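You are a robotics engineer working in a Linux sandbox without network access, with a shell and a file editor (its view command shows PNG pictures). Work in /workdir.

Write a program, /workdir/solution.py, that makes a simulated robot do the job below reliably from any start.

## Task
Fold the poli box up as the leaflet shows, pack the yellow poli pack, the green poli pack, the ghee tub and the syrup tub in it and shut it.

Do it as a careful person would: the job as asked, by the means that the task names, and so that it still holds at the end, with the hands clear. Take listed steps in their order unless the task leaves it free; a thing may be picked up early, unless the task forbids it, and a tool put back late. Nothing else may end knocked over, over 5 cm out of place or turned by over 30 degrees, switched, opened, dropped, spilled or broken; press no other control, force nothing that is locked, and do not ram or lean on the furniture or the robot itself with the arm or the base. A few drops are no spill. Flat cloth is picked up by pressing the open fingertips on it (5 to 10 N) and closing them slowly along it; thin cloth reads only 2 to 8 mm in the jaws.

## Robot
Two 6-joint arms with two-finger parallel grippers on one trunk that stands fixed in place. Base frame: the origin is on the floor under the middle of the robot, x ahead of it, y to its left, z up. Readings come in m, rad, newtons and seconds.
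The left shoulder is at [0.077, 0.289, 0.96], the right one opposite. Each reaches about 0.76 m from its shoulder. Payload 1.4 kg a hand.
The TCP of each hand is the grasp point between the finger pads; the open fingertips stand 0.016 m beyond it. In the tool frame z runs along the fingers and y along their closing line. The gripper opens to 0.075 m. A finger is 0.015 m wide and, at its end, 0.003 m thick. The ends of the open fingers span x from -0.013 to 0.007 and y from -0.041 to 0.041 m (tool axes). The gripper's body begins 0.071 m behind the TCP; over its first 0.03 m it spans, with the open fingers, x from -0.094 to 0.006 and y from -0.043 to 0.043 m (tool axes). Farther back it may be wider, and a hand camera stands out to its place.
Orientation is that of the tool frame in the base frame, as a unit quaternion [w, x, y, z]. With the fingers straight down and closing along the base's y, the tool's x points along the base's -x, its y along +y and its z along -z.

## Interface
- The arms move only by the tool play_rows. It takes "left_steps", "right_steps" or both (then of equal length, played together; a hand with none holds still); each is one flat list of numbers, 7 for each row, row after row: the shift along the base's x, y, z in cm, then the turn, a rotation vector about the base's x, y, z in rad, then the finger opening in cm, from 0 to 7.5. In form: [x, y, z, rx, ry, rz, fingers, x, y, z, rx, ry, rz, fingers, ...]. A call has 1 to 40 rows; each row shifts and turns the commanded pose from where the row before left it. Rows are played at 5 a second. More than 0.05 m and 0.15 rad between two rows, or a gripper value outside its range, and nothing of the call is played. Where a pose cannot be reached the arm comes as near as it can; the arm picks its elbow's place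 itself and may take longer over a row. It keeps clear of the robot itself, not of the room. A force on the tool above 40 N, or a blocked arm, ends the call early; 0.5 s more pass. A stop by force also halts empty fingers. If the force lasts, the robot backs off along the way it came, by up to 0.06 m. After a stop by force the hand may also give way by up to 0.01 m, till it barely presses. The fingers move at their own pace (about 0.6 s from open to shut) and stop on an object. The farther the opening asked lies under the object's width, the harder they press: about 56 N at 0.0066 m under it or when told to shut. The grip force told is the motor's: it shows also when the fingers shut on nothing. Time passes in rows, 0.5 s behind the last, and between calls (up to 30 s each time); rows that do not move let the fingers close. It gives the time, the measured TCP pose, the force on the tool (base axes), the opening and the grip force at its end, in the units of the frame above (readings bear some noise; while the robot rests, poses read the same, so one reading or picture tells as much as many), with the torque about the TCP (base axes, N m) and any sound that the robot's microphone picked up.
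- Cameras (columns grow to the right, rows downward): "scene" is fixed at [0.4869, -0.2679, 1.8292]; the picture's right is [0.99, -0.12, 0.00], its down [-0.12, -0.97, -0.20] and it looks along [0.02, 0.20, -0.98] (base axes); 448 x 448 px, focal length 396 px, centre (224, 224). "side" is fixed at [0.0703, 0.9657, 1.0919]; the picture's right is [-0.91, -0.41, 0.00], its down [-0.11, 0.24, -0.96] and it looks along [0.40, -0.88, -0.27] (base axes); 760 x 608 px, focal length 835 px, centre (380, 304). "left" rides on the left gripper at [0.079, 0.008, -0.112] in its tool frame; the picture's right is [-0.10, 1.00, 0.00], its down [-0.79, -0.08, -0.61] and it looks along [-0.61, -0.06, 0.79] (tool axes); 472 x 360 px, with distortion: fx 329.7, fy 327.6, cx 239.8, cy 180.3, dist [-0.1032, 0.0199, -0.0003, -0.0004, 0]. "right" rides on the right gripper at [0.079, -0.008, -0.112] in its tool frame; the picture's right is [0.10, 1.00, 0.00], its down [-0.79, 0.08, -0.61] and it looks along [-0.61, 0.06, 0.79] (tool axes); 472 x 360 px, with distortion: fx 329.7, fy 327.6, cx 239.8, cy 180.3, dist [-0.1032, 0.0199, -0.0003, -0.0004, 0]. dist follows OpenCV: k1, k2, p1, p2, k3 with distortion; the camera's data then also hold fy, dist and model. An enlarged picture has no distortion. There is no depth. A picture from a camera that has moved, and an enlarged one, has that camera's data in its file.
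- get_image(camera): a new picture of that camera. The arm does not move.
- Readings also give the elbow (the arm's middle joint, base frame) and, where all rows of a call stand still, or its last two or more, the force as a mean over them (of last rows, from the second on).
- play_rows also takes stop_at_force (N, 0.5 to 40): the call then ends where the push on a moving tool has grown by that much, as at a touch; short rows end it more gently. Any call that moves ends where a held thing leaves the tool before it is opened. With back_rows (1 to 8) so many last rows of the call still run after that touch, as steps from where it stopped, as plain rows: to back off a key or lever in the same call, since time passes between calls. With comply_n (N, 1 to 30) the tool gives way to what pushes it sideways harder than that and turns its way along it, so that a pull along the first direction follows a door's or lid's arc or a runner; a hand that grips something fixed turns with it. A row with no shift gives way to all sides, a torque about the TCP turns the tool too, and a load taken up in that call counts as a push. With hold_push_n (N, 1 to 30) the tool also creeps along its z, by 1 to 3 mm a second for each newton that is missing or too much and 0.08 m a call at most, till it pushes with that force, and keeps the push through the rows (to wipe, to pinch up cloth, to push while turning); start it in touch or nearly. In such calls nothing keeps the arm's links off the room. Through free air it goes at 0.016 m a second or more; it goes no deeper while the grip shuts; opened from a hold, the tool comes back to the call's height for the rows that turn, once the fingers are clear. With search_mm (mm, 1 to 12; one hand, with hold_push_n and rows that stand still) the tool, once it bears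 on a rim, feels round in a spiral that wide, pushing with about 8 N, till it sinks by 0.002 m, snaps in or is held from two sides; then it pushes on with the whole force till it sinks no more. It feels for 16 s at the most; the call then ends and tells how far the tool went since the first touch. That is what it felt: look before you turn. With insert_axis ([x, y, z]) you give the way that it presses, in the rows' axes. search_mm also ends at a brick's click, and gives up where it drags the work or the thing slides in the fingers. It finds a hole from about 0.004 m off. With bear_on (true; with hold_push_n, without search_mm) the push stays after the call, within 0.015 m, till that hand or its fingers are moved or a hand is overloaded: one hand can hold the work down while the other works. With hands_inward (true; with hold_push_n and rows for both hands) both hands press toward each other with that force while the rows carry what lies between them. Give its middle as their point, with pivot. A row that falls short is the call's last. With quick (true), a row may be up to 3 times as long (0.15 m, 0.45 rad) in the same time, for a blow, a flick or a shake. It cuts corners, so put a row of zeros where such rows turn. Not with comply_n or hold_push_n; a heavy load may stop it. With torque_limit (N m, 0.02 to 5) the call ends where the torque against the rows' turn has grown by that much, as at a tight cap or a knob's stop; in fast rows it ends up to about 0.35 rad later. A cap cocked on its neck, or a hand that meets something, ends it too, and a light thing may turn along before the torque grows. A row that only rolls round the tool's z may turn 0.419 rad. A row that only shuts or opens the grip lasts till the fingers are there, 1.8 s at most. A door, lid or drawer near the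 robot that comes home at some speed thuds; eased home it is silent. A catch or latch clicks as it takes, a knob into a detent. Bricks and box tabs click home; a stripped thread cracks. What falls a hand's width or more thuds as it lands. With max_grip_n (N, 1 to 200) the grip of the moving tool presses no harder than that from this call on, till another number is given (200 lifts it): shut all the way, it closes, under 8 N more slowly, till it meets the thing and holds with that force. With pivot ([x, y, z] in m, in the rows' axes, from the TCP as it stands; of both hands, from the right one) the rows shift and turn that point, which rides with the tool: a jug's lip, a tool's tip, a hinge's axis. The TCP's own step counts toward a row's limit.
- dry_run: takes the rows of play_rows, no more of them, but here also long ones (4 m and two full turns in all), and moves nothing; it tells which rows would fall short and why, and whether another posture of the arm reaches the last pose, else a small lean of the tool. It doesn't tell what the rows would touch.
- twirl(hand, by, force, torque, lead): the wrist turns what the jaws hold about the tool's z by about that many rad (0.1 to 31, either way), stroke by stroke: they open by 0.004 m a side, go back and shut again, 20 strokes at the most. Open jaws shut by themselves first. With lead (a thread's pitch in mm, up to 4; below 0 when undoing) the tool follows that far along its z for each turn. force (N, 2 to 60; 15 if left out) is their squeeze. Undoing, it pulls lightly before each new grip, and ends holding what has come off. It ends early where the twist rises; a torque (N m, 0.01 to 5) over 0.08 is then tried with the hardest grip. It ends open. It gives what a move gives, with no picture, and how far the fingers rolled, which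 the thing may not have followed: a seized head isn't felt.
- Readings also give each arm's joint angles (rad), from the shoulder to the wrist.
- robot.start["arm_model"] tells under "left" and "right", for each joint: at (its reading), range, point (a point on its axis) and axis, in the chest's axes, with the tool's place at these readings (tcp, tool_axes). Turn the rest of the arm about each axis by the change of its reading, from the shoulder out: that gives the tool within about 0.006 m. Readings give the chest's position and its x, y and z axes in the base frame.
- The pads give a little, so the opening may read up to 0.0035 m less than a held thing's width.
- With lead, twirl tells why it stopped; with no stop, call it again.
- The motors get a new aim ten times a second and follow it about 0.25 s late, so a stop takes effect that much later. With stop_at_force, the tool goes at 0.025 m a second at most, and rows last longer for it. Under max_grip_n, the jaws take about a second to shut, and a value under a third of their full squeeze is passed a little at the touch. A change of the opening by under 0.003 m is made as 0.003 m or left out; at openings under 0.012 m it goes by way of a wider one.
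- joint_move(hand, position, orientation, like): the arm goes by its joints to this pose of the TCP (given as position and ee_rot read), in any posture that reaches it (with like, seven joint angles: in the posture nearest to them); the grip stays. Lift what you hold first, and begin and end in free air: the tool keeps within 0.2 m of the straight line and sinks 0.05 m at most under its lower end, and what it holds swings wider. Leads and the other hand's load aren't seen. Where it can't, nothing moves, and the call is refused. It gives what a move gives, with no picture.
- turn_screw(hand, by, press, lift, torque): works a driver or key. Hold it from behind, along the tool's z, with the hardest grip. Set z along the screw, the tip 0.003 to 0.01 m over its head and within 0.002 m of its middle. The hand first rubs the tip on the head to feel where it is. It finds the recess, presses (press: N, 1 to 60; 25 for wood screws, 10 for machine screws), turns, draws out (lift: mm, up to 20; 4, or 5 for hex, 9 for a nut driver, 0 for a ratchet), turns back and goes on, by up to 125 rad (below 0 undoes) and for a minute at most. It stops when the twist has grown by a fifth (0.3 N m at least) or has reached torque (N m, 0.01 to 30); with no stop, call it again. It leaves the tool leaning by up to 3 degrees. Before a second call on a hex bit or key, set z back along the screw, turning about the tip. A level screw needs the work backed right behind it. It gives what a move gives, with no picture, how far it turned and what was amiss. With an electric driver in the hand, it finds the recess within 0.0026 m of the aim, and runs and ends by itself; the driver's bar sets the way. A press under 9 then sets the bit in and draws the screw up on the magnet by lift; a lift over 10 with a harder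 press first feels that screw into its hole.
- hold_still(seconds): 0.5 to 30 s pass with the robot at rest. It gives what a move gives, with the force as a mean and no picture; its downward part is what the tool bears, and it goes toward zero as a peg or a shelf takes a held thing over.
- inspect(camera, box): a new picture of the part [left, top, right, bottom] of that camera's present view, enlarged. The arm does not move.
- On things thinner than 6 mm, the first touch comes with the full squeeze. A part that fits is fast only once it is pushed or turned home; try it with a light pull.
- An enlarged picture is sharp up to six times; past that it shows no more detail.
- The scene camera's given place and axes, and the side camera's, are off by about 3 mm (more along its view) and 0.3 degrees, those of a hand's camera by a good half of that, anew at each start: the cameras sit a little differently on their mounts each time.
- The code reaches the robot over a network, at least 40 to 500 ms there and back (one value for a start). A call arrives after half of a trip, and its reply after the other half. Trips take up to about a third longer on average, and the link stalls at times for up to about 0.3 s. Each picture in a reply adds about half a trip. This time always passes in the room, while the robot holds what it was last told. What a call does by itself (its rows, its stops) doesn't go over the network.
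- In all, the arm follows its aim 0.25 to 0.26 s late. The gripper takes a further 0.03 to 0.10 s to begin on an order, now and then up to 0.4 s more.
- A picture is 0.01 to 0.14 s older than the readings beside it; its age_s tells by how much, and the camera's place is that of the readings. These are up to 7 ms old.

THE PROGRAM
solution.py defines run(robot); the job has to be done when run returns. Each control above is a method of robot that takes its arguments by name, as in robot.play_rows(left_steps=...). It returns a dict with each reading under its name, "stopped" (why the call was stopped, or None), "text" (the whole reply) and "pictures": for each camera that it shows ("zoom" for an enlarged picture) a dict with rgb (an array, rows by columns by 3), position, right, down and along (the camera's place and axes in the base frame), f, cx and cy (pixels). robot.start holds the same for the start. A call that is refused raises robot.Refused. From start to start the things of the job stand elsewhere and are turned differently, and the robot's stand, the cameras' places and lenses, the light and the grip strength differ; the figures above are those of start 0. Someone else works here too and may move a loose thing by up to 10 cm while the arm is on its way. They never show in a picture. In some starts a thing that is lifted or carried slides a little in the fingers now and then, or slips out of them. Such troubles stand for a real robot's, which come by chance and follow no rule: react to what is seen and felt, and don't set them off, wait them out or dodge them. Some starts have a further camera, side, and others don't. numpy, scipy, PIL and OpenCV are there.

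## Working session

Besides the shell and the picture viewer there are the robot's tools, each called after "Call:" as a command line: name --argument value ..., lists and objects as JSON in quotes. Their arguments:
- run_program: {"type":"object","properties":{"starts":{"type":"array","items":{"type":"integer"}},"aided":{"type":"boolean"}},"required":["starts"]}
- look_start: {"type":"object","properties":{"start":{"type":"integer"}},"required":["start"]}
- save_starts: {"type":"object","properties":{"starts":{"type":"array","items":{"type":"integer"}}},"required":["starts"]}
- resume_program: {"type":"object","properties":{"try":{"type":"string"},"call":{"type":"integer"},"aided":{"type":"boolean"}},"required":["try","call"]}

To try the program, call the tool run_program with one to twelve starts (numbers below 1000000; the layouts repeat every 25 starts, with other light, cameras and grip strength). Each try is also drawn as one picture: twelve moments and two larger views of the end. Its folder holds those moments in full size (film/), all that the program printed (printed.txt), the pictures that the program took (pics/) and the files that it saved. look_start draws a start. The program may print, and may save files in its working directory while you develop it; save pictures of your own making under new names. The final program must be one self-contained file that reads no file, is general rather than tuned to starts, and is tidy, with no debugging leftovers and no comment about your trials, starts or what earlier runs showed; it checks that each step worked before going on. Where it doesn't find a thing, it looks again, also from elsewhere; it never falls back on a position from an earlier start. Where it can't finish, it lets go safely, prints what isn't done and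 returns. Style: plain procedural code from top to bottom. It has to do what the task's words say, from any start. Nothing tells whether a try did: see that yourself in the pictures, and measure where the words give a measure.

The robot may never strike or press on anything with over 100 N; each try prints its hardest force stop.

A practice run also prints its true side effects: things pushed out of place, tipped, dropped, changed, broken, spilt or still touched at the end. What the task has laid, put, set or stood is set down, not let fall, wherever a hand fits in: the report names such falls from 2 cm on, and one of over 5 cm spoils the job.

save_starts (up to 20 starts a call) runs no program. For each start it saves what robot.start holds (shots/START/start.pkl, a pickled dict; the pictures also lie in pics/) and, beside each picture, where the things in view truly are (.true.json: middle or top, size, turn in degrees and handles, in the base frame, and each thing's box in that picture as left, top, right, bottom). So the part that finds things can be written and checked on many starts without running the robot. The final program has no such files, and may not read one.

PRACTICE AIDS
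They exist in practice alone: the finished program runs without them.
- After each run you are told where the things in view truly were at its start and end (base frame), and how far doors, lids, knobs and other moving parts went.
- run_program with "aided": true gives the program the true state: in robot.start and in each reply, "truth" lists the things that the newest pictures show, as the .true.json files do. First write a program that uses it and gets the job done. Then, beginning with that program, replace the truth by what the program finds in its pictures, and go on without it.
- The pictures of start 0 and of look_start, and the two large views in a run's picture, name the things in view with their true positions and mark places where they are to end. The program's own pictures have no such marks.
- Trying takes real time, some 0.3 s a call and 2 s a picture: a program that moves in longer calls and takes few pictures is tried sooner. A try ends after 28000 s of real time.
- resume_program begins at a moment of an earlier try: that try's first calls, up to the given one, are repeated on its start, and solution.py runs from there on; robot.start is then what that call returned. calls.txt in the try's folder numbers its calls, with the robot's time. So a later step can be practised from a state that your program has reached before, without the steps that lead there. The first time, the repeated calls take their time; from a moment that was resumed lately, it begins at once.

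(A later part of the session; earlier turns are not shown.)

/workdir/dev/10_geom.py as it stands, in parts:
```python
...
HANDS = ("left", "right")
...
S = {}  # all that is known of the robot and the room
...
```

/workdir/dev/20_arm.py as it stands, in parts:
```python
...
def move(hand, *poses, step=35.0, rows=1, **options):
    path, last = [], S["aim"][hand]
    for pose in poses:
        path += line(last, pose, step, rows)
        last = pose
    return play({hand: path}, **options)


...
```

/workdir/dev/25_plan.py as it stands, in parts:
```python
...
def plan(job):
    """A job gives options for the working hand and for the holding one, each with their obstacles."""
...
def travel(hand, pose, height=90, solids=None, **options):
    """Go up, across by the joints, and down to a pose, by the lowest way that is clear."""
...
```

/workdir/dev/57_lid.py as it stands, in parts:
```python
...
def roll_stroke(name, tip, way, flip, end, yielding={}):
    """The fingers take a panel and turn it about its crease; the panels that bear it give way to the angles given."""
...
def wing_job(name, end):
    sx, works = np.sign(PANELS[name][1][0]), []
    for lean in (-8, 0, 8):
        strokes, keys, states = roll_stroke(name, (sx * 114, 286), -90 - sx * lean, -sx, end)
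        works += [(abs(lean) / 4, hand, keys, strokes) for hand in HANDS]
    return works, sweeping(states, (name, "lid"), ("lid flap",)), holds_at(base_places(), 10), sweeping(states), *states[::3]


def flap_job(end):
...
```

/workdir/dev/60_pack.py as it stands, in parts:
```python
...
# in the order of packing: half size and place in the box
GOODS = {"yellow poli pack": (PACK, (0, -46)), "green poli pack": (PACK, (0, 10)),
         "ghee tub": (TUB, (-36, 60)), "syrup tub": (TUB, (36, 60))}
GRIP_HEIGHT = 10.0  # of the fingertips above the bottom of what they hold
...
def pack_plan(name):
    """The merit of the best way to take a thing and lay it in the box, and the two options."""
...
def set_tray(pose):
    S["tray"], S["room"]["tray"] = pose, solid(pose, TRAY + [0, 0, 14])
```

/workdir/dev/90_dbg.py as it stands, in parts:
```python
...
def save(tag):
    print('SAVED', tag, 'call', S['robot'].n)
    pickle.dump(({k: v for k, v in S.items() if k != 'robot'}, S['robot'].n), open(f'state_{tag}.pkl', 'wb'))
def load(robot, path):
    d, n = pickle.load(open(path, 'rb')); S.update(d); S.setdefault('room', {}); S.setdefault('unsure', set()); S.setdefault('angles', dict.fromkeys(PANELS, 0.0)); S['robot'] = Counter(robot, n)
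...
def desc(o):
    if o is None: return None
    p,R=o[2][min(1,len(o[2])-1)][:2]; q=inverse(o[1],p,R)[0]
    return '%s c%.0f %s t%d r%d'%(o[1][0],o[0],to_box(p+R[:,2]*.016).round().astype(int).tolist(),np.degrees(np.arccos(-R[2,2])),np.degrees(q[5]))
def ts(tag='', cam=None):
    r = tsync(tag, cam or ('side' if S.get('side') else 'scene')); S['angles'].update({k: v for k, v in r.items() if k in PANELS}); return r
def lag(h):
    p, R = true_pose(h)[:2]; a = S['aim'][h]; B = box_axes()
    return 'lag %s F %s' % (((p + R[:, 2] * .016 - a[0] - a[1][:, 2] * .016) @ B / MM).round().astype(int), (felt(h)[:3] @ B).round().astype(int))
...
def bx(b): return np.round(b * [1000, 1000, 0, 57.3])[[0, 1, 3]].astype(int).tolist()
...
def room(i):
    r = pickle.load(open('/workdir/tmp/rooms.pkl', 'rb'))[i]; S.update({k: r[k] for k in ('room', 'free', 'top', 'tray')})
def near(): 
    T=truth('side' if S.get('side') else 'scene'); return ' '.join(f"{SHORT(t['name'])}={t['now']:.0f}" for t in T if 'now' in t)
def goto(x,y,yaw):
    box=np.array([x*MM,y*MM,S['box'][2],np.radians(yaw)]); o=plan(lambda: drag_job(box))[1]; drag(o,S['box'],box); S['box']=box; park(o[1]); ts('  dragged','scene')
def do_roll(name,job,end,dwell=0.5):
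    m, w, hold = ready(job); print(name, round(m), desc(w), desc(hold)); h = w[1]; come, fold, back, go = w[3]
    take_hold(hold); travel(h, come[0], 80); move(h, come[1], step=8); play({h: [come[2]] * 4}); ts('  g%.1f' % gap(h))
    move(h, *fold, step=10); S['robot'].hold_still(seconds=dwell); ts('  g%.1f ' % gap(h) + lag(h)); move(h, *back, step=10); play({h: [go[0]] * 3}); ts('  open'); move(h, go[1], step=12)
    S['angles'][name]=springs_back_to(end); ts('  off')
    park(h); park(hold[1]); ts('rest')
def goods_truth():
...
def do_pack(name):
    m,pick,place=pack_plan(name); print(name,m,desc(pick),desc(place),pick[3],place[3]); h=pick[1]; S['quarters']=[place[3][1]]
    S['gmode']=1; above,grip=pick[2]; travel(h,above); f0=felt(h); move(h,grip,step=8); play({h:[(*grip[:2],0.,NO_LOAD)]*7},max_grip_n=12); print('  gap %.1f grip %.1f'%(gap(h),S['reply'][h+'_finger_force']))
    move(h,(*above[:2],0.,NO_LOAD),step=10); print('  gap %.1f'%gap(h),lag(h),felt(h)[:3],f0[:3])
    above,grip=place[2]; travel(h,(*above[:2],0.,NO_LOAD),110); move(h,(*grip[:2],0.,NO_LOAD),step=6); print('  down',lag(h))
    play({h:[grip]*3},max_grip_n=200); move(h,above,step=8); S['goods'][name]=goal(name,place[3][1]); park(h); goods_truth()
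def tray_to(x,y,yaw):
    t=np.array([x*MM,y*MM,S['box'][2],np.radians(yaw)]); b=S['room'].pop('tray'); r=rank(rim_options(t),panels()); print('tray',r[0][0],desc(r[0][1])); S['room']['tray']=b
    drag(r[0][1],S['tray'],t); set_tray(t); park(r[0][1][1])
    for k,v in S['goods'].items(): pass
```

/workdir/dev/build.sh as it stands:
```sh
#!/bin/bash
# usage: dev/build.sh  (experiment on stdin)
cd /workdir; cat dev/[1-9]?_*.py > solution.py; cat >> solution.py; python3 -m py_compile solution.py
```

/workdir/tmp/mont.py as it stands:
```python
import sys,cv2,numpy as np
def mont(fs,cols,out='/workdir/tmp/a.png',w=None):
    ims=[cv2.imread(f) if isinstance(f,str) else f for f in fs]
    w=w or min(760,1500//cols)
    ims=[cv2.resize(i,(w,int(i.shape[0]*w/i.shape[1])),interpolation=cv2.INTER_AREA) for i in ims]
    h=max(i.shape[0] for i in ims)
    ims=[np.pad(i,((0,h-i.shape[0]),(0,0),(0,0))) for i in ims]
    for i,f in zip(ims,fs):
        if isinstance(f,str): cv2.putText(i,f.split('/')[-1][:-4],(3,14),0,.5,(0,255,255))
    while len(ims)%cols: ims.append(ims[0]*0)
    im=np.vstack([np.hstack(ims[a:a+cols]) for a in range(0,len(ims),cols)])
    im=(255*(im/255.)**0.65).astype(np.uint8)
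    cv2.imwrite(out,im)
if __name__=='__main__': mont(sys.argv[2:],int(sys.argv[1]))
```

Call:
resume_program --try "066_start0" --call 498 --aided true

```text
start 0: the program ran to its end; ended at 1658 s after 57 calls; force stops 0; side effects: none; picture: runs/069_start0/film.png
truly, at the start (base frame, m): poli box middle [0.373, 0.09, 0.741], turned 49.0 degrees; poli pack middle [0.678, -0.099, 0.757], turned -55.0 degrees; poli box inside top [0.372, 0.091, 0.743], turned 49.0 degrees; poli pack middle [0.612, -0.145, 0.757], turned -55.0 degrees; ghee tub middle [0.516, -0.156, 0.759], turned -55.0 degrees; syrup tub middle [0.568, -0.23, 0.759], turned -55.0 degrees; poli box back wall middle [0.282, 0.17, 0.741], turned to -0.0 degrees (shut 90.0, open 0.0); poli box left side middle [0.297, 0.003, 0.741], turned to 0.0 degrees (shut 90.0, open 0.0); poli box left back ear middle [0.207, 0.082, 0.741], turned to 0.0 degrees (shut 90.0, open 0.0); poli box right side middle [0.449, 0.178, 0.741], turned to 0.0 degrees (shut 90.0, open 0.0); poli box right back ear middle [0.358, 0.256, 0.741], turned to 0.0 degrees (shut 90.0, open 0.0); poli box front wall middle [0.464, 0.011, 0.741], turned to -0.0 degrees (shut 90.0, open 0.0); poli box left front ear middle [0.39, -0.077, 0.741], turned to -0.0 degrees (shut 90.0, open 0.0); poli box lid middle [0.195, 0.245, 0.741], turned to 0.0 degrees (shut 90.0, open 0.0); poli box wall top middle [0.485, -0.007, 0.741], turned to -0.0 degrees (shut 90.0, open 0.0); poli box left lid wing middle [0.123, 0.168, 0.741], turned to 0.0 degrees (shut 90.0, open 0.0)
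truly, at the end (base frame, m): poli box middle [0.372, 0.065, 0.741], turned 21.0 degrees; poli pack middle [0.414, 0.083, 0.756], turned 109.0 degrees; poli box inside top [0.372, 0.066, 0.743], turned 21.0 degrees; poli pack middle [0.362, 0.059, 0.756], turned 111.0 degrees; ghee tub middle [0.327, 0.009, 0.758], turned 22.0 degrees; syrup tub middle [0.301, 0.076, 0.758], turned -69.0 degrees; poli box lid flap middle [0.285, 0.299, 0.929], turned to 50.8 degrees (shut 90.0, open 0.0); poli box left lid wing middle [0.226, 0.205, 0.854], turned to 87.5 degrees (shut 90.0, open 0.0); poli box lid middle [0.304, 0.247, 0.84], turned to 14.2 degrees (shut 90.0, open 0.0); poli box right lid wing middle [0.393, 0.267, 0.854], turned to 78.6 degrees (shut 90.0, open 0.0)
truly, parts that move: poli box back wall turns from 90 (shut) to 0 (open) degrees: -0 at the start, -0 to 35.7 on the way, 35.7 at the end; poli box left side turns from 90 (shut) to 0 (open) degrees: 0 at the start, 0 to 89.9 on the way, 89.8 at the end; poli box left back ear turns from 90 (shut) to 0 (open) degrees: 0 at the start, 0 to 85.4 on the way, 85.4 at the end; poli box right side turns from 90 (shut) to 0 (open) degrees: 0 at the start, 0 to 89.6 on the way, 89.5 at the end; poli box right back ear turns from 90 (shut) to 0 (open) degrees: 0 at the start, 0 to 85.1 on the way, 85.1 at the end; poli box front wall turns from 90 (shut) to 0 (open) degrees: -0 at the start, -0 to 89.5 on the way, 89.5 at the end; poli box left front ear turns from 90 (shut) to 0 (open) degrees: -0 at the start, -0 to -0 on the way, -0 at the end; poli box lid turns from 90 (shut) to 0 (open) degrees: 0 at the start, 0 to 14.3 on the way, 14.2 at the end
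  goods {'ye': ([212.0, -275.0, 5.0], -77), 'gr': ([135.0, -293.0, 5.0], -77), 'gh': ([41.0, -270.0, 5.0], -77), 'sy': ([62.0, -356.0, 5.0], -77)} [0, 0, 0, 0]
tray 20.0 r c0 [21, -391, 4] t0 r52
  pinch 2.4
  goods {'ye': ([142.0, -196.0, 5.0], -48), 'gr': ([84.0, -250.0, 5.0], -47), 'gh': ([-10.0, -276.0, 5.0], -48), 'sy': ([51.0, -342.0, 5.0], -48)} [0, 0, 0, 0]
SAVED tray call 507
yellow poli pack -3.8470078475881637 r c15 [142, -196, 15] t26 r51 r c0 [46, 0, 13] t18 r-63 -25 (-25, 1)
  gap 47.9 grip 13.1
  gap 47.9 lag [-3  1 -7] F [-21  -3  -2] [-18.8 -10.7  -2.4] [-11.2  -6.8  -2.9]
  down lag [0 2 3] F [-16  -7  -2]
  goods {'ye': ([46.0, 2.0, 4.0], 88), 'gr': ([84.0, -250.0, 5.0], -47), 'gh': ([-10.0, -276.0, 5.0], -48), 'sy': ([51.0, -342.0, 5.0], -48)} [0, 0, 0, 0]
green poli pack 10.5 r c4 [84, -250, 15] t14 r44 r c0 [-10, 0, 13] t14 r-59 -14 (-14, 1)
  gap 45.9 grip 11.2
  gap 45.9 lag [-2  2 -5] F [-19  -1  -3] [-17.8  -8.1  -2.6] [-10.4  -4.7  -3.4]
  down lag [-1  1  3] F [-5 -3 -1]
  goods {'ye': ([46.0, 2.0, 4.0], 88), 'gr': ([-11.0, -2.0, 4.0], 90), 'gh': ([-10.0, -276.0, 5.0], -48), 'sy': ([51.0, -342.0, 5.0], -48)} [0, 0, 0, 0]
ghee tub 14.0 r c0 [-10, -276, 15] t0 r37 r c0 [-60, -36, 13] t0 r25 0 (0, 1)
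  gap 41.5 grip 8.3
  gap 41.5 lag [ 0 -1  0] F [-5  1 -1] [-5.  -1.3 -0.7] [-2.5 -1.2 -1.2]
  down lag [1 1 2] F [-3 -2 -1]
  goods {'ye': ([46.0, 2.0, 4.0], 88), 'gr': ([-11.0, -2.0, 4.0], 90), 'gh': ([-62.0, -37.0, 4.0], 1), 'sy': ([51.0, -342.0, 5.0], -48)} [0, 0, 0, 0]
syrup tub 12.839347750983466 r c0 [51, -342, 15] t0 r-51 r c0 [-60, 36, 13] t0 r33 0 (0, 1)
  gap 41.1 grip 13.4
  gap 41.1 lag [1 1 1] F [-15   2  -3] [-14.6  -3.7  -3.4] [-20.4  -4.7  -5.7]
  down lag [2 1 3] F [-6 -4 -1]
  goods {'ye': ([46.0, 2.0, 4.0], 88), 'gr': ([-11.0, -2.0, 4.0], 90), 'gh': ([-62.0, -37.0, 4.0], 1), 'sy': ([-63.0, 35.0, 4.0], -90)} [0, 0, 0, 0]
packed #548  
tray 20.0 r c0 [23, -392, 4] t0 r23
  pinch 2.4
SAVED packed call 555
```

```bash
cd /workdir
ls runs/069_start0 runs/069_start0/film | head -50; cat tmp/env.py
```

```text
runs/069_start0:
calls.txt
film
film.png
pics
printed.txt
solution.py
state_packed.pkl
state_tray.pkl

runs/069_start0/film:
00_1463s.png
01_1463s.png
02_1463s.png
03_1464s.png
04_1488s.png
05_1527s.png
06_1527s.png
07_1564s.png
08_1597s.png
09_1633s.png
10_1633s.png
11_1658s.png
import pickle,sys,glob,json,time,os
os.chdir('/workdir'); sys.path.insert(0,'tmp')
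for f in sorted(glob.glob('dev/[1-9]?_*.py')): exec(compile(open(f).read(),f,'exec'))
class Fake:
    def __init__(s,i): s.start=pickle.load(open(f'shots/{i}/start.pkl','rb'))
def things(i): return json.load(open(glob.glob(f'shots/{i}/pics/*scene.true.json')[0]))['things']
def true_box(i):
    b=[t for t in things(i) if t['name']=='poli box'][0]; return np.array([*b['centre'][:2],.74,np.radians(b['yaw'])])
exec(open('/workdir/tmp/why.py').read())
```

View /workdir/runs/069_start0/film.png

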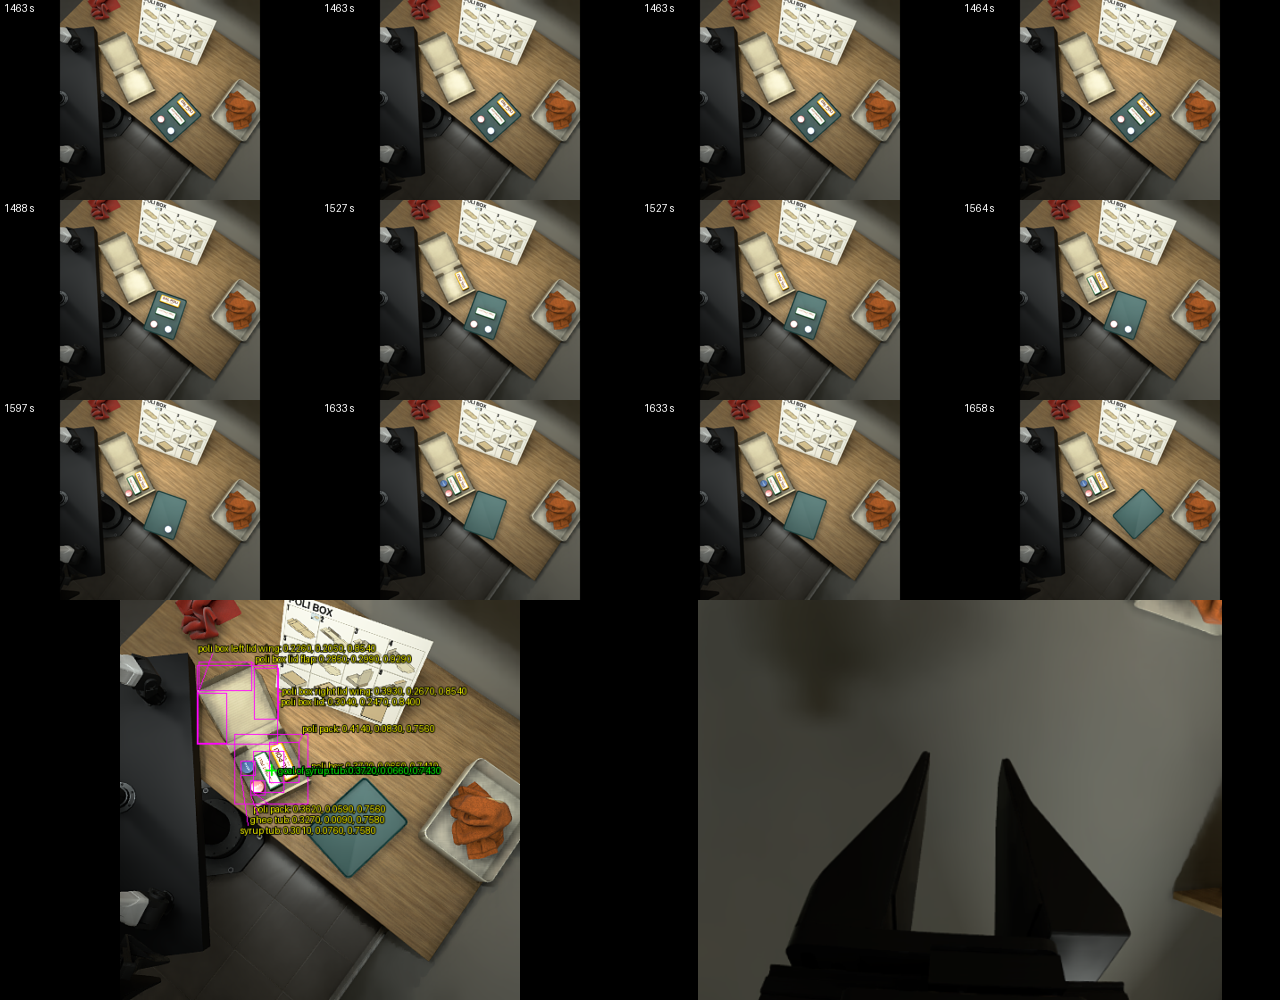

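```bash
cd /workdir; cat > /tmp/e.py <<'EOF'
def run(robot):
    load(robot,'/workdir/runs/069_start0/state_packed.pkl')
    goto(390,10,20); save('front')
    S['look']=(0,20,70); S['size']=0.36
    m,w,hold=plan(shut_job); print(m,desc(w),desc(hold)); h=w[1]; draw,tuck,press=w[3]
    travel(h,draw[0],200); ts('start')
    for part in (draw[1:4],draw[4:7],draw[7:]):
        move(h,*part,step=10); ts('  '+lag(h))
    print(near())
    S['shut']=(w,hold); save('drawn')
EOF
dev/build.sh < /tmp/e.py
```

```text
(no output)
```

Call:
resume_program --try "069_start0" --call 555 --aided true

```text
start 0: the program ran to its end; ended at 1705 s after 17 calls; force stops 0; side effects: poli box lid is still touched; picture: runs/070_start0/film.png
truly, at the start (base frame, m): poli box middle [0.373, 0.09, 0.741], turned 49.0 degrees; poli pack middle [0.678, -0.099, 0.757], turned -55.0 degrees; poli box inside top [0.372, 0.091, 0.743], turned 49.0 degrees; poli pack middle [0.612, -0.145, 0.757], turned -55.0 degrees; ghee tub middle [0.516, -0.156, 0.759], turned -55.0 degrees; syrup tub middle [0.568, -0.23, 0.759], turned -55.0 degrees; poli box back wall middle [0.282, 0.17, 0.741], turned to -0.0 degrees (shut 90.0, open 0.0); poli box left side middle [0.297, 0.003, 0.741], turned to 0.0 degrees (shut 90.0, open 0.0); poli box left back ear middle [0.207, 0.082, 0.741], turned to 0.0 degrees (shut 90.0, open 0.0); poli box right side middle [0.449, 0.178, 0.741], turned to 0.0 degrees (shut 90.0, open 0.0); poli box right back ear middle [0.358, 0.256, 0.741], turned to 0.0 degrees (shut 90.0, open 0.0); poli box front wall middle [0.464, 0.011, 0.741], turned to -0.0 degrees (shut 90.0, open 0.0); poli box left front ear middle [0.39, -0.077, 0.741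], turned to -0.0 degrees (shut 90.0, open 0.0); poli box lid middle [0.195, 0.245, 0.741], turned to 0.0 degrees (shut 90.0, open 0.0); poli box wall top middle [0.485, -0.007, 0.741], turned to -0.0 degrees (shut 90.0, open 0.0); poli box left lid wing middle [0.123, 0.168, 0.741], turned to 0.0 degrees (shut 90.0, open 0.0)
truly, at the end (base frame, m): poli box middle [0.393, 0.016, 0.741], turned 22.0 degrees; poli pack middle [0.435, 0.035, 0.756], turned 111.0 degrees; poli pack middle [0.383, 0.011, 0.756], turned 112.0 degrees; ghee tub middle [0.349, -0.039, 0.758], turned 26.0 degrees; poli box lid flap middle [0.411, -0.028, 0.922], turned to 51.0 degrees (shut 90.0, open 0.0); poli box lid middle [0.381, 0.048, 0.857], turned to 42.3 degrees (shut 90.0, open 0.0); poli box left lid wing middle [0.305, 0.0, 0.846], turned to 87.5 degrees (shut 90.0, open 0.0); poli box wall top middle [0.428, -0.071, 0.79], turned to 80.3 degrees (shut 90.0, open 0.0); poli box right lid wing middle [0.471, 0.067, 0.847], turned to 75.8 degrees (shut 90.0, open 0.0); poli box inner wall middle [0.427, -0.067, 0.767], turned to 98.7 degrees (shut 90.0, open 0.0); poli box front wall middle [0.429, -0.074, 0.766], turned to 89.5 degrees (shut 90.0, open 0.0); poli box left side middle [0.308, -0.018, 0.766], turned to 88.9 degrees (shut 90.0, open 0.0); poli box right side middle [0.479, 0.05, 0.766], turned to 88.3 degrees (shut 90.0, open 0.0); poli box back wall middle [0.357, 0.106, 0.766], turned to 90.6 degrees (shut 90.0, open 0.0); poli box right back ear middle [0.419, 0.127, 0.766], turned to 90.1 degrees (shut 90.0, open 0.0); order tray middle [0.616, -0.147, 0.746], turned -55.0 degrees
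truly, parts that move: poli box back wall turns from 90 (shut) to 0 (open) degrees: -0 at the start, -0 to 90.6 on the way, 90.6 at the end; poli box left side turns from 90 (shut) to 0 (open) degrees: 0 at the start, 0 to 89.9 on the way, 88.9 at the end; poli box left back ear turns from 90 (shut) to 0 (open) degrees: 0 at the start, 0 to 90.1 on the way, 90.1 at the end; poli box right side turns from 90 (shut) to 0 (open) degrees: 0 at the start, 0 to 89.6 on the way, 88.3 at the end; poli box right back ear turns from 90 (shut) to 0 (open) degrees: 0 at the start, 0 to 90.1 on the way, 90.1 at the end; poli box front wall turns from 90 (shut) to 0 (open) degrees: -0 at the start, -0 to 89.5 on the way, 89.5 at the end; poli box left front ear turns from 90 (shut) to 0 (open) degrees: -0 at the start, -0 to -0 on the way, -0 at the end; poli box lid turns from 90 (shut) to 0 (open) degrees: 0 at the start, 0 to 42.3 on the way, 42.3 at the end
  pinch 2.0
  dragged #563  ('moved', [1.0, 4.0, 2.0], 'tilt', 0)
SAVED front call 563
48.50046203760747 r c15 [-30, 109, 194] t23 r34 l c3 [-30, 103, 38] t26 r37
start #565 BW=35 
  lag [ 2 -2  1] F [-6 -3 -3] #567 L=22 LBE=87 BW=62 RBE=87 
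  lag [2 1 2] F [-5 -2 -3] #569 L=38 LBE=90 BW=90 
  lag [15 48 43] F [ -2  -6 -17] #571 L=42 RLW=76 
LF=51 L=42 LLW=88 WT=80 RLW=76 FW=90 LS=89 RS=88 BW=91 LBE=90
SAVED drawn call 572
```

```bash
cd /workdir; ls runs/070_start0/pics; python3 tmp/mont.py 2 $(ls runs/070_start0/pics/*.png | tail -4)
```

```text
652_zoom.json
652_zoom.png
654_zoom.json
654_zoom.png
656_zoom.json
656_zoom.png
658_zoom.json
658_zoom.png
660_zoom.json
660_zoom.png
661_zoom.json
661_zoom.png
```

View /workdir/tmp/a.png

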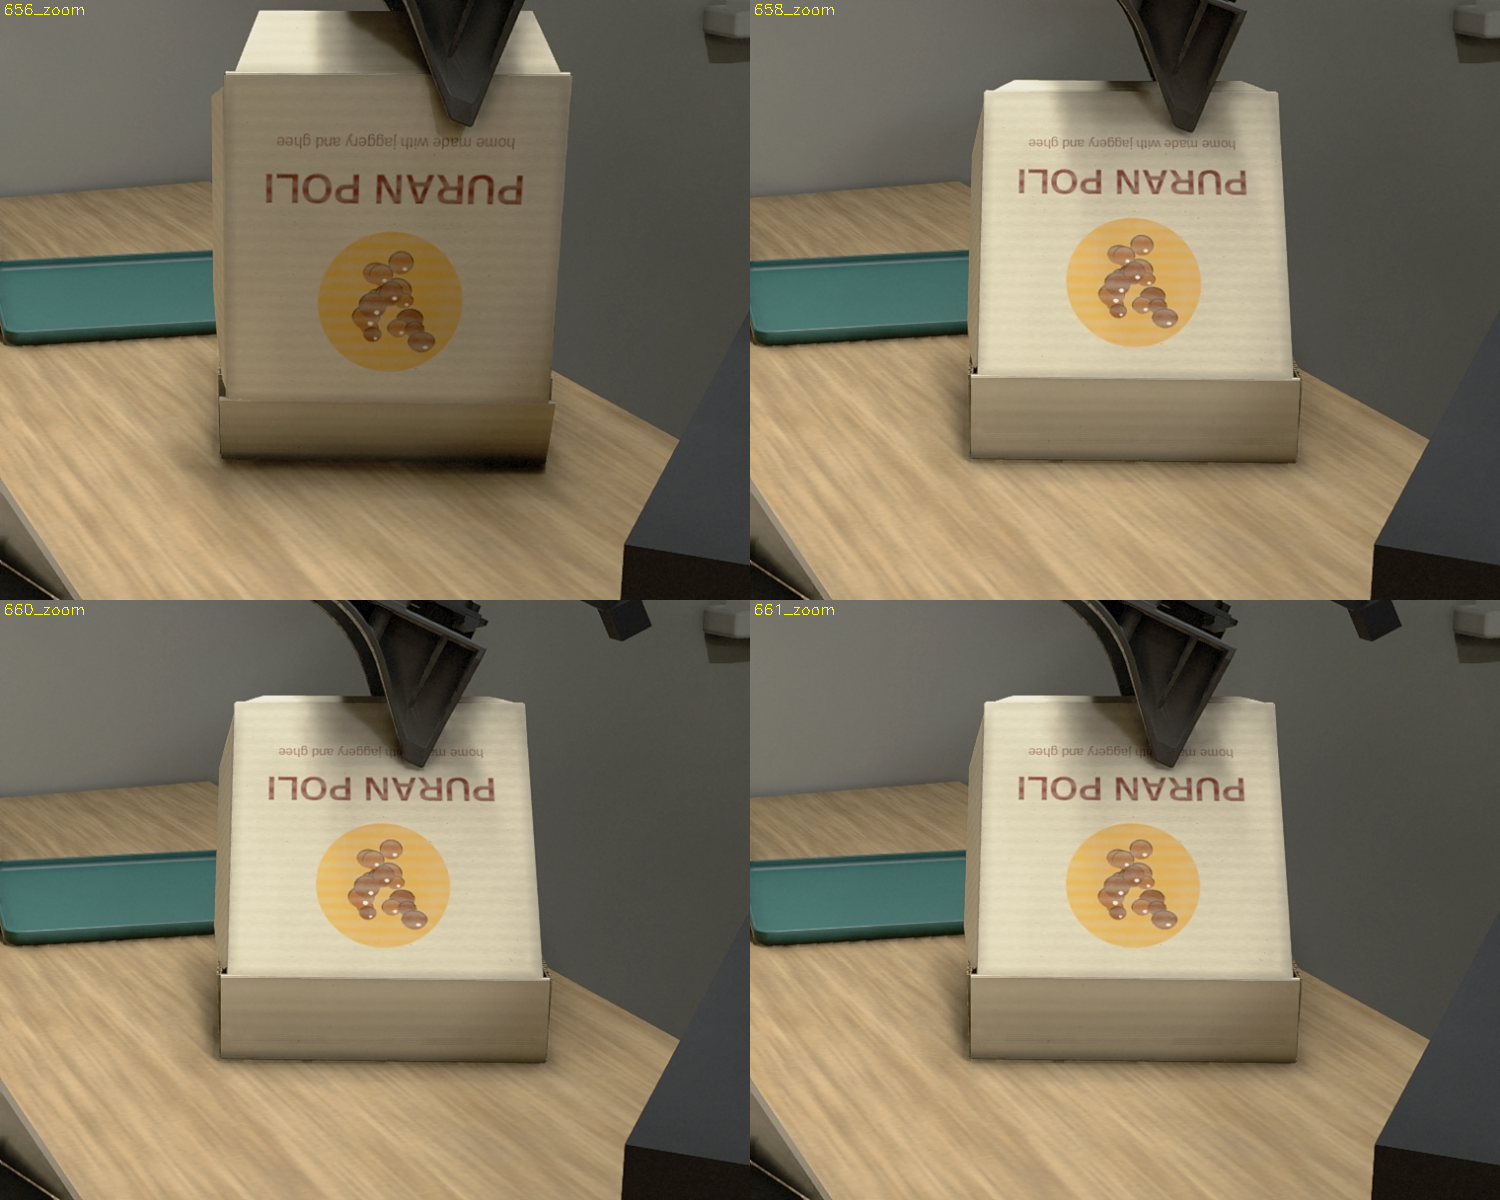

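```bash
cd /workdir
cat > /tmp/e.py <<'EOF'
def run(robot):
    load(robot,'/workdir/runs/060_start0/state_lid.pkl'); room(0); print(bx(S['box']))
    S['look']=(0,120,90); S['size']=0.36
    for n in ('right lid wing','left lid wing'):
        do_roll(n,lambda: wing_job(n,164),164,5)
    save('wings')
    do_roll('lid flap',lambda: flap_job(95),95)
    print(bx(S['box'])); save('flap')
EOF
dev/build.sh < /tmp/e.py; cat runs/064_start0/printed.txt | head -30; cat runs/061_start0/printed.txt | head
```

```text
station -inf 52 [485, 80, 103] l c4 [-92, 20, 28] t18 r-4
  pinch 2.0
  dragged #423  ('moved', [-1.0, -3.0, -1.0], 'tilt', 0)
station -inf 68 [460, 20, 132] l c1 [91, -20, 28] t0 r25
  pinch 2.0
  dragged #431  ('moved', [2.0, -4.0, 0.0], 'tilt', 0)
left lid wing 70 r c0 [-114, 219, 145] t37 r50 l c0 [50, 20, 5] t0 r0
  g2.0 #437  
  g2.4 lag [ 0 -3  2] F [0 3 0] #440 LLW=148 LF=-19 BW=36 ('moved', [0.0, 3.0, 2.0], 'tilt', 2)
  open #443 LLW=88 BW=39 LF=-0 L=12 ('moved', [0.0, -2.0, -2.0], 'tilt', 0)
  off #445 LLW=88 
rest #448  
SAVED left call 448
station -inf 65 [360, -10, 172] l c2 [91, -55, 28] t0 r-107
  pinch 2.0
  dragged #456  ('moved', [4.0, -2.0, 0.0], 'tilt', 0)
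lid flap 68 r c2 [40, 257, 189] t38 r-11 l c1 [0, -55, 5] t0 r-40
  g2.0 #462  
  g2.0 lag [ 1 -1  2] F [ 3  2 -2] #465 LF=94 L=15 
  open #468 LF=51 
  off #470  
rest #473  
SAVED flap call 473
{'base': 0.0, 'left side': 88.9, 'right side': 89.3, 'left front ear': 89.6, 'right front ear': 89.6, 'left back ear': 84.4, 'right back ear': 85.1, 'front wall': 89.5, 'wall top': 79.7, 'inner wall': 99.3, 'back wall': 39.4, 'lid': 14.9, 'left lid wing': 87.5, 'right lid wing': 78.7, 'lid flap': 50.8}
65.5 r c4 [0, 237, 178] t38 r6 l c1 [0, -55, 5] t0 r-40
  0 lag [ 1 -2  0] F [ 3  1 -3] g60/60 #478  
  2 lag [10 -1 -9] F [ 1  2 -2] g60/60 #480  
  4 lag [ 12  -1 -11] F [ 2  0 -1] g45/45 #482  
  6 lag [ 14  -2 -12] F [ 2  2 -1] g28/28 #484 LF=44 
  8 lag [10  0 -7] F [ 3  0 -2] g28/28 #486 LF=46 
right lid wing 68 l c0 [111, 217, 154] t34 r34 r c2 [0, -20, 6] t21 r0
  g2.0 #405 BW=42 
  lag [ 2  4 -1] F [-4  8 -3] #407 RLW=145 LF=-17 L=14 ('moved', [0.0, 0.0, 0.0], 'tilt', 1)
  open #410 RLW=79 LF=-6 L=13 
  off #412 RLW=79 BW=40 
rest #415  ('moved', [-3.0, -2.0, -1.0], 'tilt', 0)
SAVED right call 415
station -inf 47.881502143177336 [485, 80, 103] l c4 [-92, 20, 28] t18 r-4
  pinch 2.0
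  dragged #423  ('moved', [-1.0, -4.0, -1.0], 'tilt', 0)
```

Call:
resume_program --try "060_start0" --call 399 --aided true

```text
start 0: the program ran to its end; ended at 1375 s after 67 calls; force stops 0; side effects: none; picture: runs/071_start0/film.png
truly, at the start (base frame, m): poli box middle [0.373, 0.09, 0.741], turned 49.0 degrees; poli pack middle [0.678, -0.099, 0.757], turned -55.0 degrees; poli box inside top [0.372, 0.091, 0.743], turned 49.0 degrees; poli pack middle [0.612, -0.145, 0.757], turned -55.0 degrees; ghee tub middle [0.516, -0.156, 0.759], turned -55.0 degrees; syrup tub middle [0.568, -0.23, 0.759], turned -55.0 degrees; poli box back wall middle [0.282, 0.17, 0.741], turned to -0.0 degrees (shut 90.0, open 0.0); poli box left side middle [0.297, 0.003, 0.741], turned to 0.0 degrees (shut 90.0, open 0.0); poli box left back ear middle [0.207, 0.082, 0.741], turned to 0.0 degrees (shut 90.0, open 0.0); poli box right side middle [0.449, 0.178, 0.741], turned to 0.0 degrees (shut 90.0, open 0.0); poli box right back ear middle [0.358, 0.256, 0.741], turned to 0.0 degrees (shut 90.0, open 0.0); poli box front wall middle [0.464, 0.011, 0.741], turned to -0.0 degrees (shut 90.0, open 0.0); poli box left front ear middle [0.39, -0.077, 0.741], turned to -0.0 degrees (shut 90.0, open 0.0); poli box lid middle [0.195, 0.245, 0.741], turned to 0.0 degrees (shut 90.0, open 0.0); poli box wall top middle [0.485, -0.007, 0.741], turned to -0.0 degrees (shut 90.0, open 0.0); poli box left lid wing middle [0.123, 0.168, 0.741], turned to 0.0 degrees (shut 90.0, open 0.0)
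truly, at the end (base frame, m): poli box middle [0.413, 0.018, 0.741], turned 153.0 degrees; poli pack middle [0.678, -0.099, 0.757], turned -55.0 degrees; poli box inside top [0.413, 0.017, 0.743], turned 153.0 degrees; poli pack middle [0.612, -0.145, 0.757], turned -55.0 degrees; ghee tub middle [0.516, -0.156, 0.759], turned -55.0 degrees; syrup tub middle [0.568, -0.23, 0.759], turned -55.0 degrees; poli box lid flap middle [0.301, -0.2, 0.933], turned to 49.4 degrees (shut 90.0, open 0.0)
truly, parts that move: poli box back wall turns from 90 (shut) to 0 (open) degrees: -0 at the start, -2 to 69.2 on the way, 36.6 at the end; poli box left side turns from 90 (shut) to 0 (open) degrees: 0 at the start, 0 to 152.7 on the way, 88.7 at the end; poli box left back ear turns from 90 (shut) to 0 (open) degrees: 0 at the start, -51.2 to 157.7 on the way, 84.3 at the end; poli box right side turns from 90 (shut) to 0 (open) degrees: 0 at the start, 0 to 147.4 on the way, 89 at the end; poli box right back ear turns from 90 (shut) to 0 (open) degrees: 0 at the start, -29.5 to 157.3 on the way, 85 at the end; poli box front wall turns from 90 (shut) to 0 (open) degrees: -0 at the start, -1.9 to 90.6 on the way, 89.5 at the end; poli box left front ear turns from 90 (shut) to 0 (open) degrees: -0 at the start, -47.5 to 156.9 on the way, 89.6 at the end; poli box lid turns from 90 (shut) to 0 (open) degrees: 0 at the start, -0.1 to 38.2 on the way, 14.9 at the end
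[480, 41, 44]
right lid wing 68 l c0 [114, 213, 149] t34 r34 r c2 [0, -20, 6] t21 r0
  g2.0 #405  
  g3.7 lag [7 3 1] F [-4  7 -2] #408 RLW=146 LF=-16 L=14 ('moved', [1.0, -2.0, -3.0], 'tilt', 3)
  open #411 RLW=86 LF=0 L=12 ('moved', [-4.0, 0.0, 2.0], 'tilt', 0)
  off #413 RLW=86 
rest #416  
station -inf 59 [535, 110, 103] l c4 [92, -20, 28] t18 r-23
  pinch 2.0
  dragged #424  ('moved', [-3.0, -6.0, -1.0], 'tilt', 0)
left lid wing 56 r c2 [-114, 222, 143] t39 r112 l c3 [0, -20, 6] t22 r41
  g2.0 #430  
  g2.7 lag [-4 -1  0] F [-2  2 -3] #433 LLW=150 LF=-16 ('moved', [2.0, 4.0, 2.0], 'tilt', 2)
  open #436 LLW=89 LF=-6 ('moved', [-2.0, 1.0, -1.0], 'tilt', 0)
  off #438 LLW=89 
rest #441  ('moved', [-4.0, 1.0, 0.0], 'tilt', 0)
SAVED wings call 441
station 49 61 [410, 20, 153] l c1 [91, 20, 28] t0 r23
  pinch 2.0
  dragged #449  ('moved', [2.0, -3.0, 0.0], 'tilt', 0)
lid flap 64 r c4 [-40, 260, 186] t46 r31 l c0 [50, -20, 5] t0 r0
  g2.0 #455 L=13 
  g2.0 lag [1 0 3] F [ 2  3 -2] #458 LF=93 L=15 
  open #461 LF=49 
  off #463 LF=49 BW=37 
rest #466  
[411, 16, 153]
SAVED flap call 466
```

```bash
cd /workdir; python3 - <<'EOF'
s=open('dev/57_lid.py').read()
s=s.replace("""    for lean in (-8, 0, 8):
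        strokes, keys, states = roll_stroke(name, (sx * 114, 286), -90 - sx * lean, -sx, end)
        works += [(abs(lean) / 4, hand, keys, strokes) for hand in HANDS]""","""    for lean in (6, 12, 18):
        strokes, keys, states = roll_stroke(name, (sx * 119, 294), -90 - sx * lean, -sx, end)
        works += [(abs(lean - 12) / 3, hand, keys, strokes) for hand in HANDS]""")
open('dev/57_lid.py','w').write(s)
EOF
cat > /tmp/e.py <<'EOF'
def run(robot):
    load(robot,'/workdir/runs/060_start0/state_lid.pkl'); room(0); print(bx(S['box']))
    S['look']=(0,120,90); S['size']=0.36
    for n in ('right lid wing','left lid wing'):
        do_roll(n,lambda: wing_job(n,164),164,5)
    save('wings')
    do_roll('lid flap',lambda: flap_job(95),95)
    print(bx(S['box'])); save('flap')
EOF
dev/build.sh < /tmp/e.py
```

```text
(no output)
```

Call:
resume_program --try "060_start0" --call 399 --aided true

```text
start 0: the program ran to its end; ended at 1375 s after 67 calls; force stops 0; side effects: none; picture: runs/072_start0/film.png
truly, at the start (base frame, m): poli box middle [0.373, 0.09, 0.741], turned 49.0 degrees; poli pack middle [0.678, -0.099, 0.757], turned -55.0 degrees; poli box inside top [0.372, 0.091, 0.743], turned 49.0 degrees; poli pack middle [0.612, -0.145, 0.757], turned -55.0 degrees; ghee tub middle [0.516, -0.156, 0.759], turned -55.0 degrees; syrup tub middle [0.568, -0.23, 0.759], turned -55.0 degrees; poli box back wall middle [0.282, 0.17, 0.741], turned to -0.0 degrees (shut 90.0, open 0.0); poli box left side middle [0.297, 0.003, 0.741], turned to 0.0 degrees (shut 90.0, open 0.0); poli box left back ear middle [0.207, 0.082, 0.741], turned to 0.0 degrees (shut 90.0, open 0.0); poli box right side middle [0.449, 0.178, 0.741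], turned to 0.0 degrees (shut 90.0, open 0.0); poli box right back ear middle [0.358, 0.256, 0.741], turned to 0.0 degrees (shut 90.0, open 0.0); poli box front wall middle [0.464, 0.011, 0.741], turned to -0.0 degrees (shut 90.0, open 0.0); poli box left front ear middle [0.39, -0.077, 0.741], turned to -0.0 degrees (shut 90.0, open 0.0); poli box lid middle [0.195, 0.245, 0.741], turned to 0.0 degrees (shut 90.0, open 0.0); poli box wall top middle [0.485, -0.007, 0.741], turned to -0.0 degrees (shut 90.0, open 0.0); poli box left lid wing middle [0.123, 0.168, 0.741], turned to 0.0 degrees (shut 90.0, open 0.0)
truly, at the end (base frame, m): poli box middle [0.391, 0.017, 0.741], turned 163.0 degrees; poli pack middle [0.678, -0.099, 0.757], turned -55.0 degrees; poli box inside top [0.391, 0.015, 0.743], turned 163.0 degrees; poli pack middle [0.612, -0.145, 0.757], turned -55.0 degrees; ghee tub middle [0.516, -0.156, 0.759], turned -55.0 degrees; syrup tub middle [0.568, -0.23, 0.759], turned -55.0 degrees; poli box lid flap middle [0.322, -0.214, 0.936], turned to 50.3 degrees (shut 90.0, open 0.0)
truly, parts that move: poli box back wall turns from 90 (shut) to 0 (open) degrees: -0 at the start, -0 to 41.6 on the way, 39 at the end; poli box left side turns from 90 (shut) to 0 (open) degrees: 0 at the start, 0 to 88.7 on the way, 88.7 at the end; poli box left back ear turns from 90 (shut) to 0 (open) degrees: 0 at the start, 0 to 84.8 on the way, 84.4 at the end; poli box right side turns from 90 (shut) to 0 (open) degrees: 0 at the start, 0 to 89.9 on the way, 88.7 at the end; poli box right back ear turns from 90 (shut) to 0 (open) degrees: 0 at the start, 0 to 85.9 on the way, 85 at the end; poli box front wall turns from 90 (shut) to 0 (open) degrees: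 -0 at the start, -0 to 89.5 on the way, 89.5 at the end; poli box left front ear turns from 90 (shut) to 0 (open) degrees: -0 at the start, -0 to 89.6 on the way, 89.6 at the end; poli box lid turns from 90 (shut) to 0 (open) degrees: 0 at the start, 0 to 15.9 on the way, 15 at the end
[480, 41, 44]
right lid wing 66 l c2 [119, 218, 156] t34 r28 r c2 [0, -20, 6] t21 r0
  g2.0 #405 BW=42 
  g2.0 lag [0 2 1] F [ 0  5 -4] #408 LF=-18 RLW=157 L=15 BW=40 
  open #411 RLW=93 LF=-7 BW=41 
  off #413  
rest #416  ('moved', [-3.0, -3.0, 0.0], 'tilt', 0)
station -inf 62 [485, 80, 104] l c2 [92, 55, 28] t0 r-24
  pinch 2.0
  dragged #424  ('moved', [-2.0, -3.0, 0.0], 'tilt', 0)
left lid wing 65 r c2 [-119, 218, 156] t35 r110 l c2 [50, -20, 5] t0 r-84
  g2.0 #430  
  g2.0 lag [ 1 -3  0] F [-3  3 -1] #433 LF=-19 LLW=158 L=13 
  open #436 LLW=93 LF=-8 
  off #438  
rest #441  
SAVED wings call 441
station 51 62 [385, 20, 164] l c1 [92, -20, 28] t0 r27
  pinch 2.0
  dragged #449  ('moved', [7.0, -6.0, 0.0], 'tilt', 0)
lid flap 65 r c2 [0, 250, 194] t45 r18 l c2 [0, 20, 6] t21 r-6
  g2.0 #455  
  g2.0 lag [2 0 2] F [ 2  2 -2] #458 LF=93 L=16 BW=24 
  open #461 LF=50 BW=39 L=15 
  off #463  
rest #466  ('moved', [-2.0, 2.0, 0.0], 'tilt', 0)
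[389, 15, 163]
SAVED flap call 466
```

```bash
cd /workdir
cat > /tmp/e.py <<'EOF'
def run(robot):
    load(robot,'/workdir/runs/072_start0/state_flap.pkl')
    set_tray(np.array([.608,-.147,S['box'][2],np.radians(35)])); S['quarters']=range(4); S['goods']={}
    goto(455,70,120); goto(455,70,70); goto(372,65,21)
    goods_truth()
    tray_to(520,-150,65); goods_truth()
    for n in GOODS:
        if pack_plan(n)[1]: do_pack(n)
    tray_to(608,-147,35); goto(390,10,20); save('front')
    S['look']=(0,20,70); S['size']=0.36
    m,w,hold=plan(shut_job); print(m,desc(w),desc(hold)); h=w[1]; draw,tuck,press=w[3]
    travel(h,draw[0],200); ts('start')
    for part in (draw[1:4],draw[4:7],draw[7:]):
        move(h,*part,step=10); ts('  '+lag(h))
    print(near())
    S['shut']=(w,hold); save('drawn')
EOF
sed -i 's/GOODS = {"yellow poli pack": (PACK, (0, -46)), "green poli pack": (PACK, (0, 10)),/GOODS = {"yellow poli pack": (PACK, (0, -50)), "green poli pack": (PACK, (0, 4)),/; s/"ghee tub": (TUB, (-36, 60)), "syrup tub": (TUB, (36, 60))}/"ghee tub": (TUB, (-36, 54)), "syrup tub": (TUB, (36, 54))}/' dev/60_pack.py
dev/build.sh < /tmp/e.py
```

```text
(no output)
```

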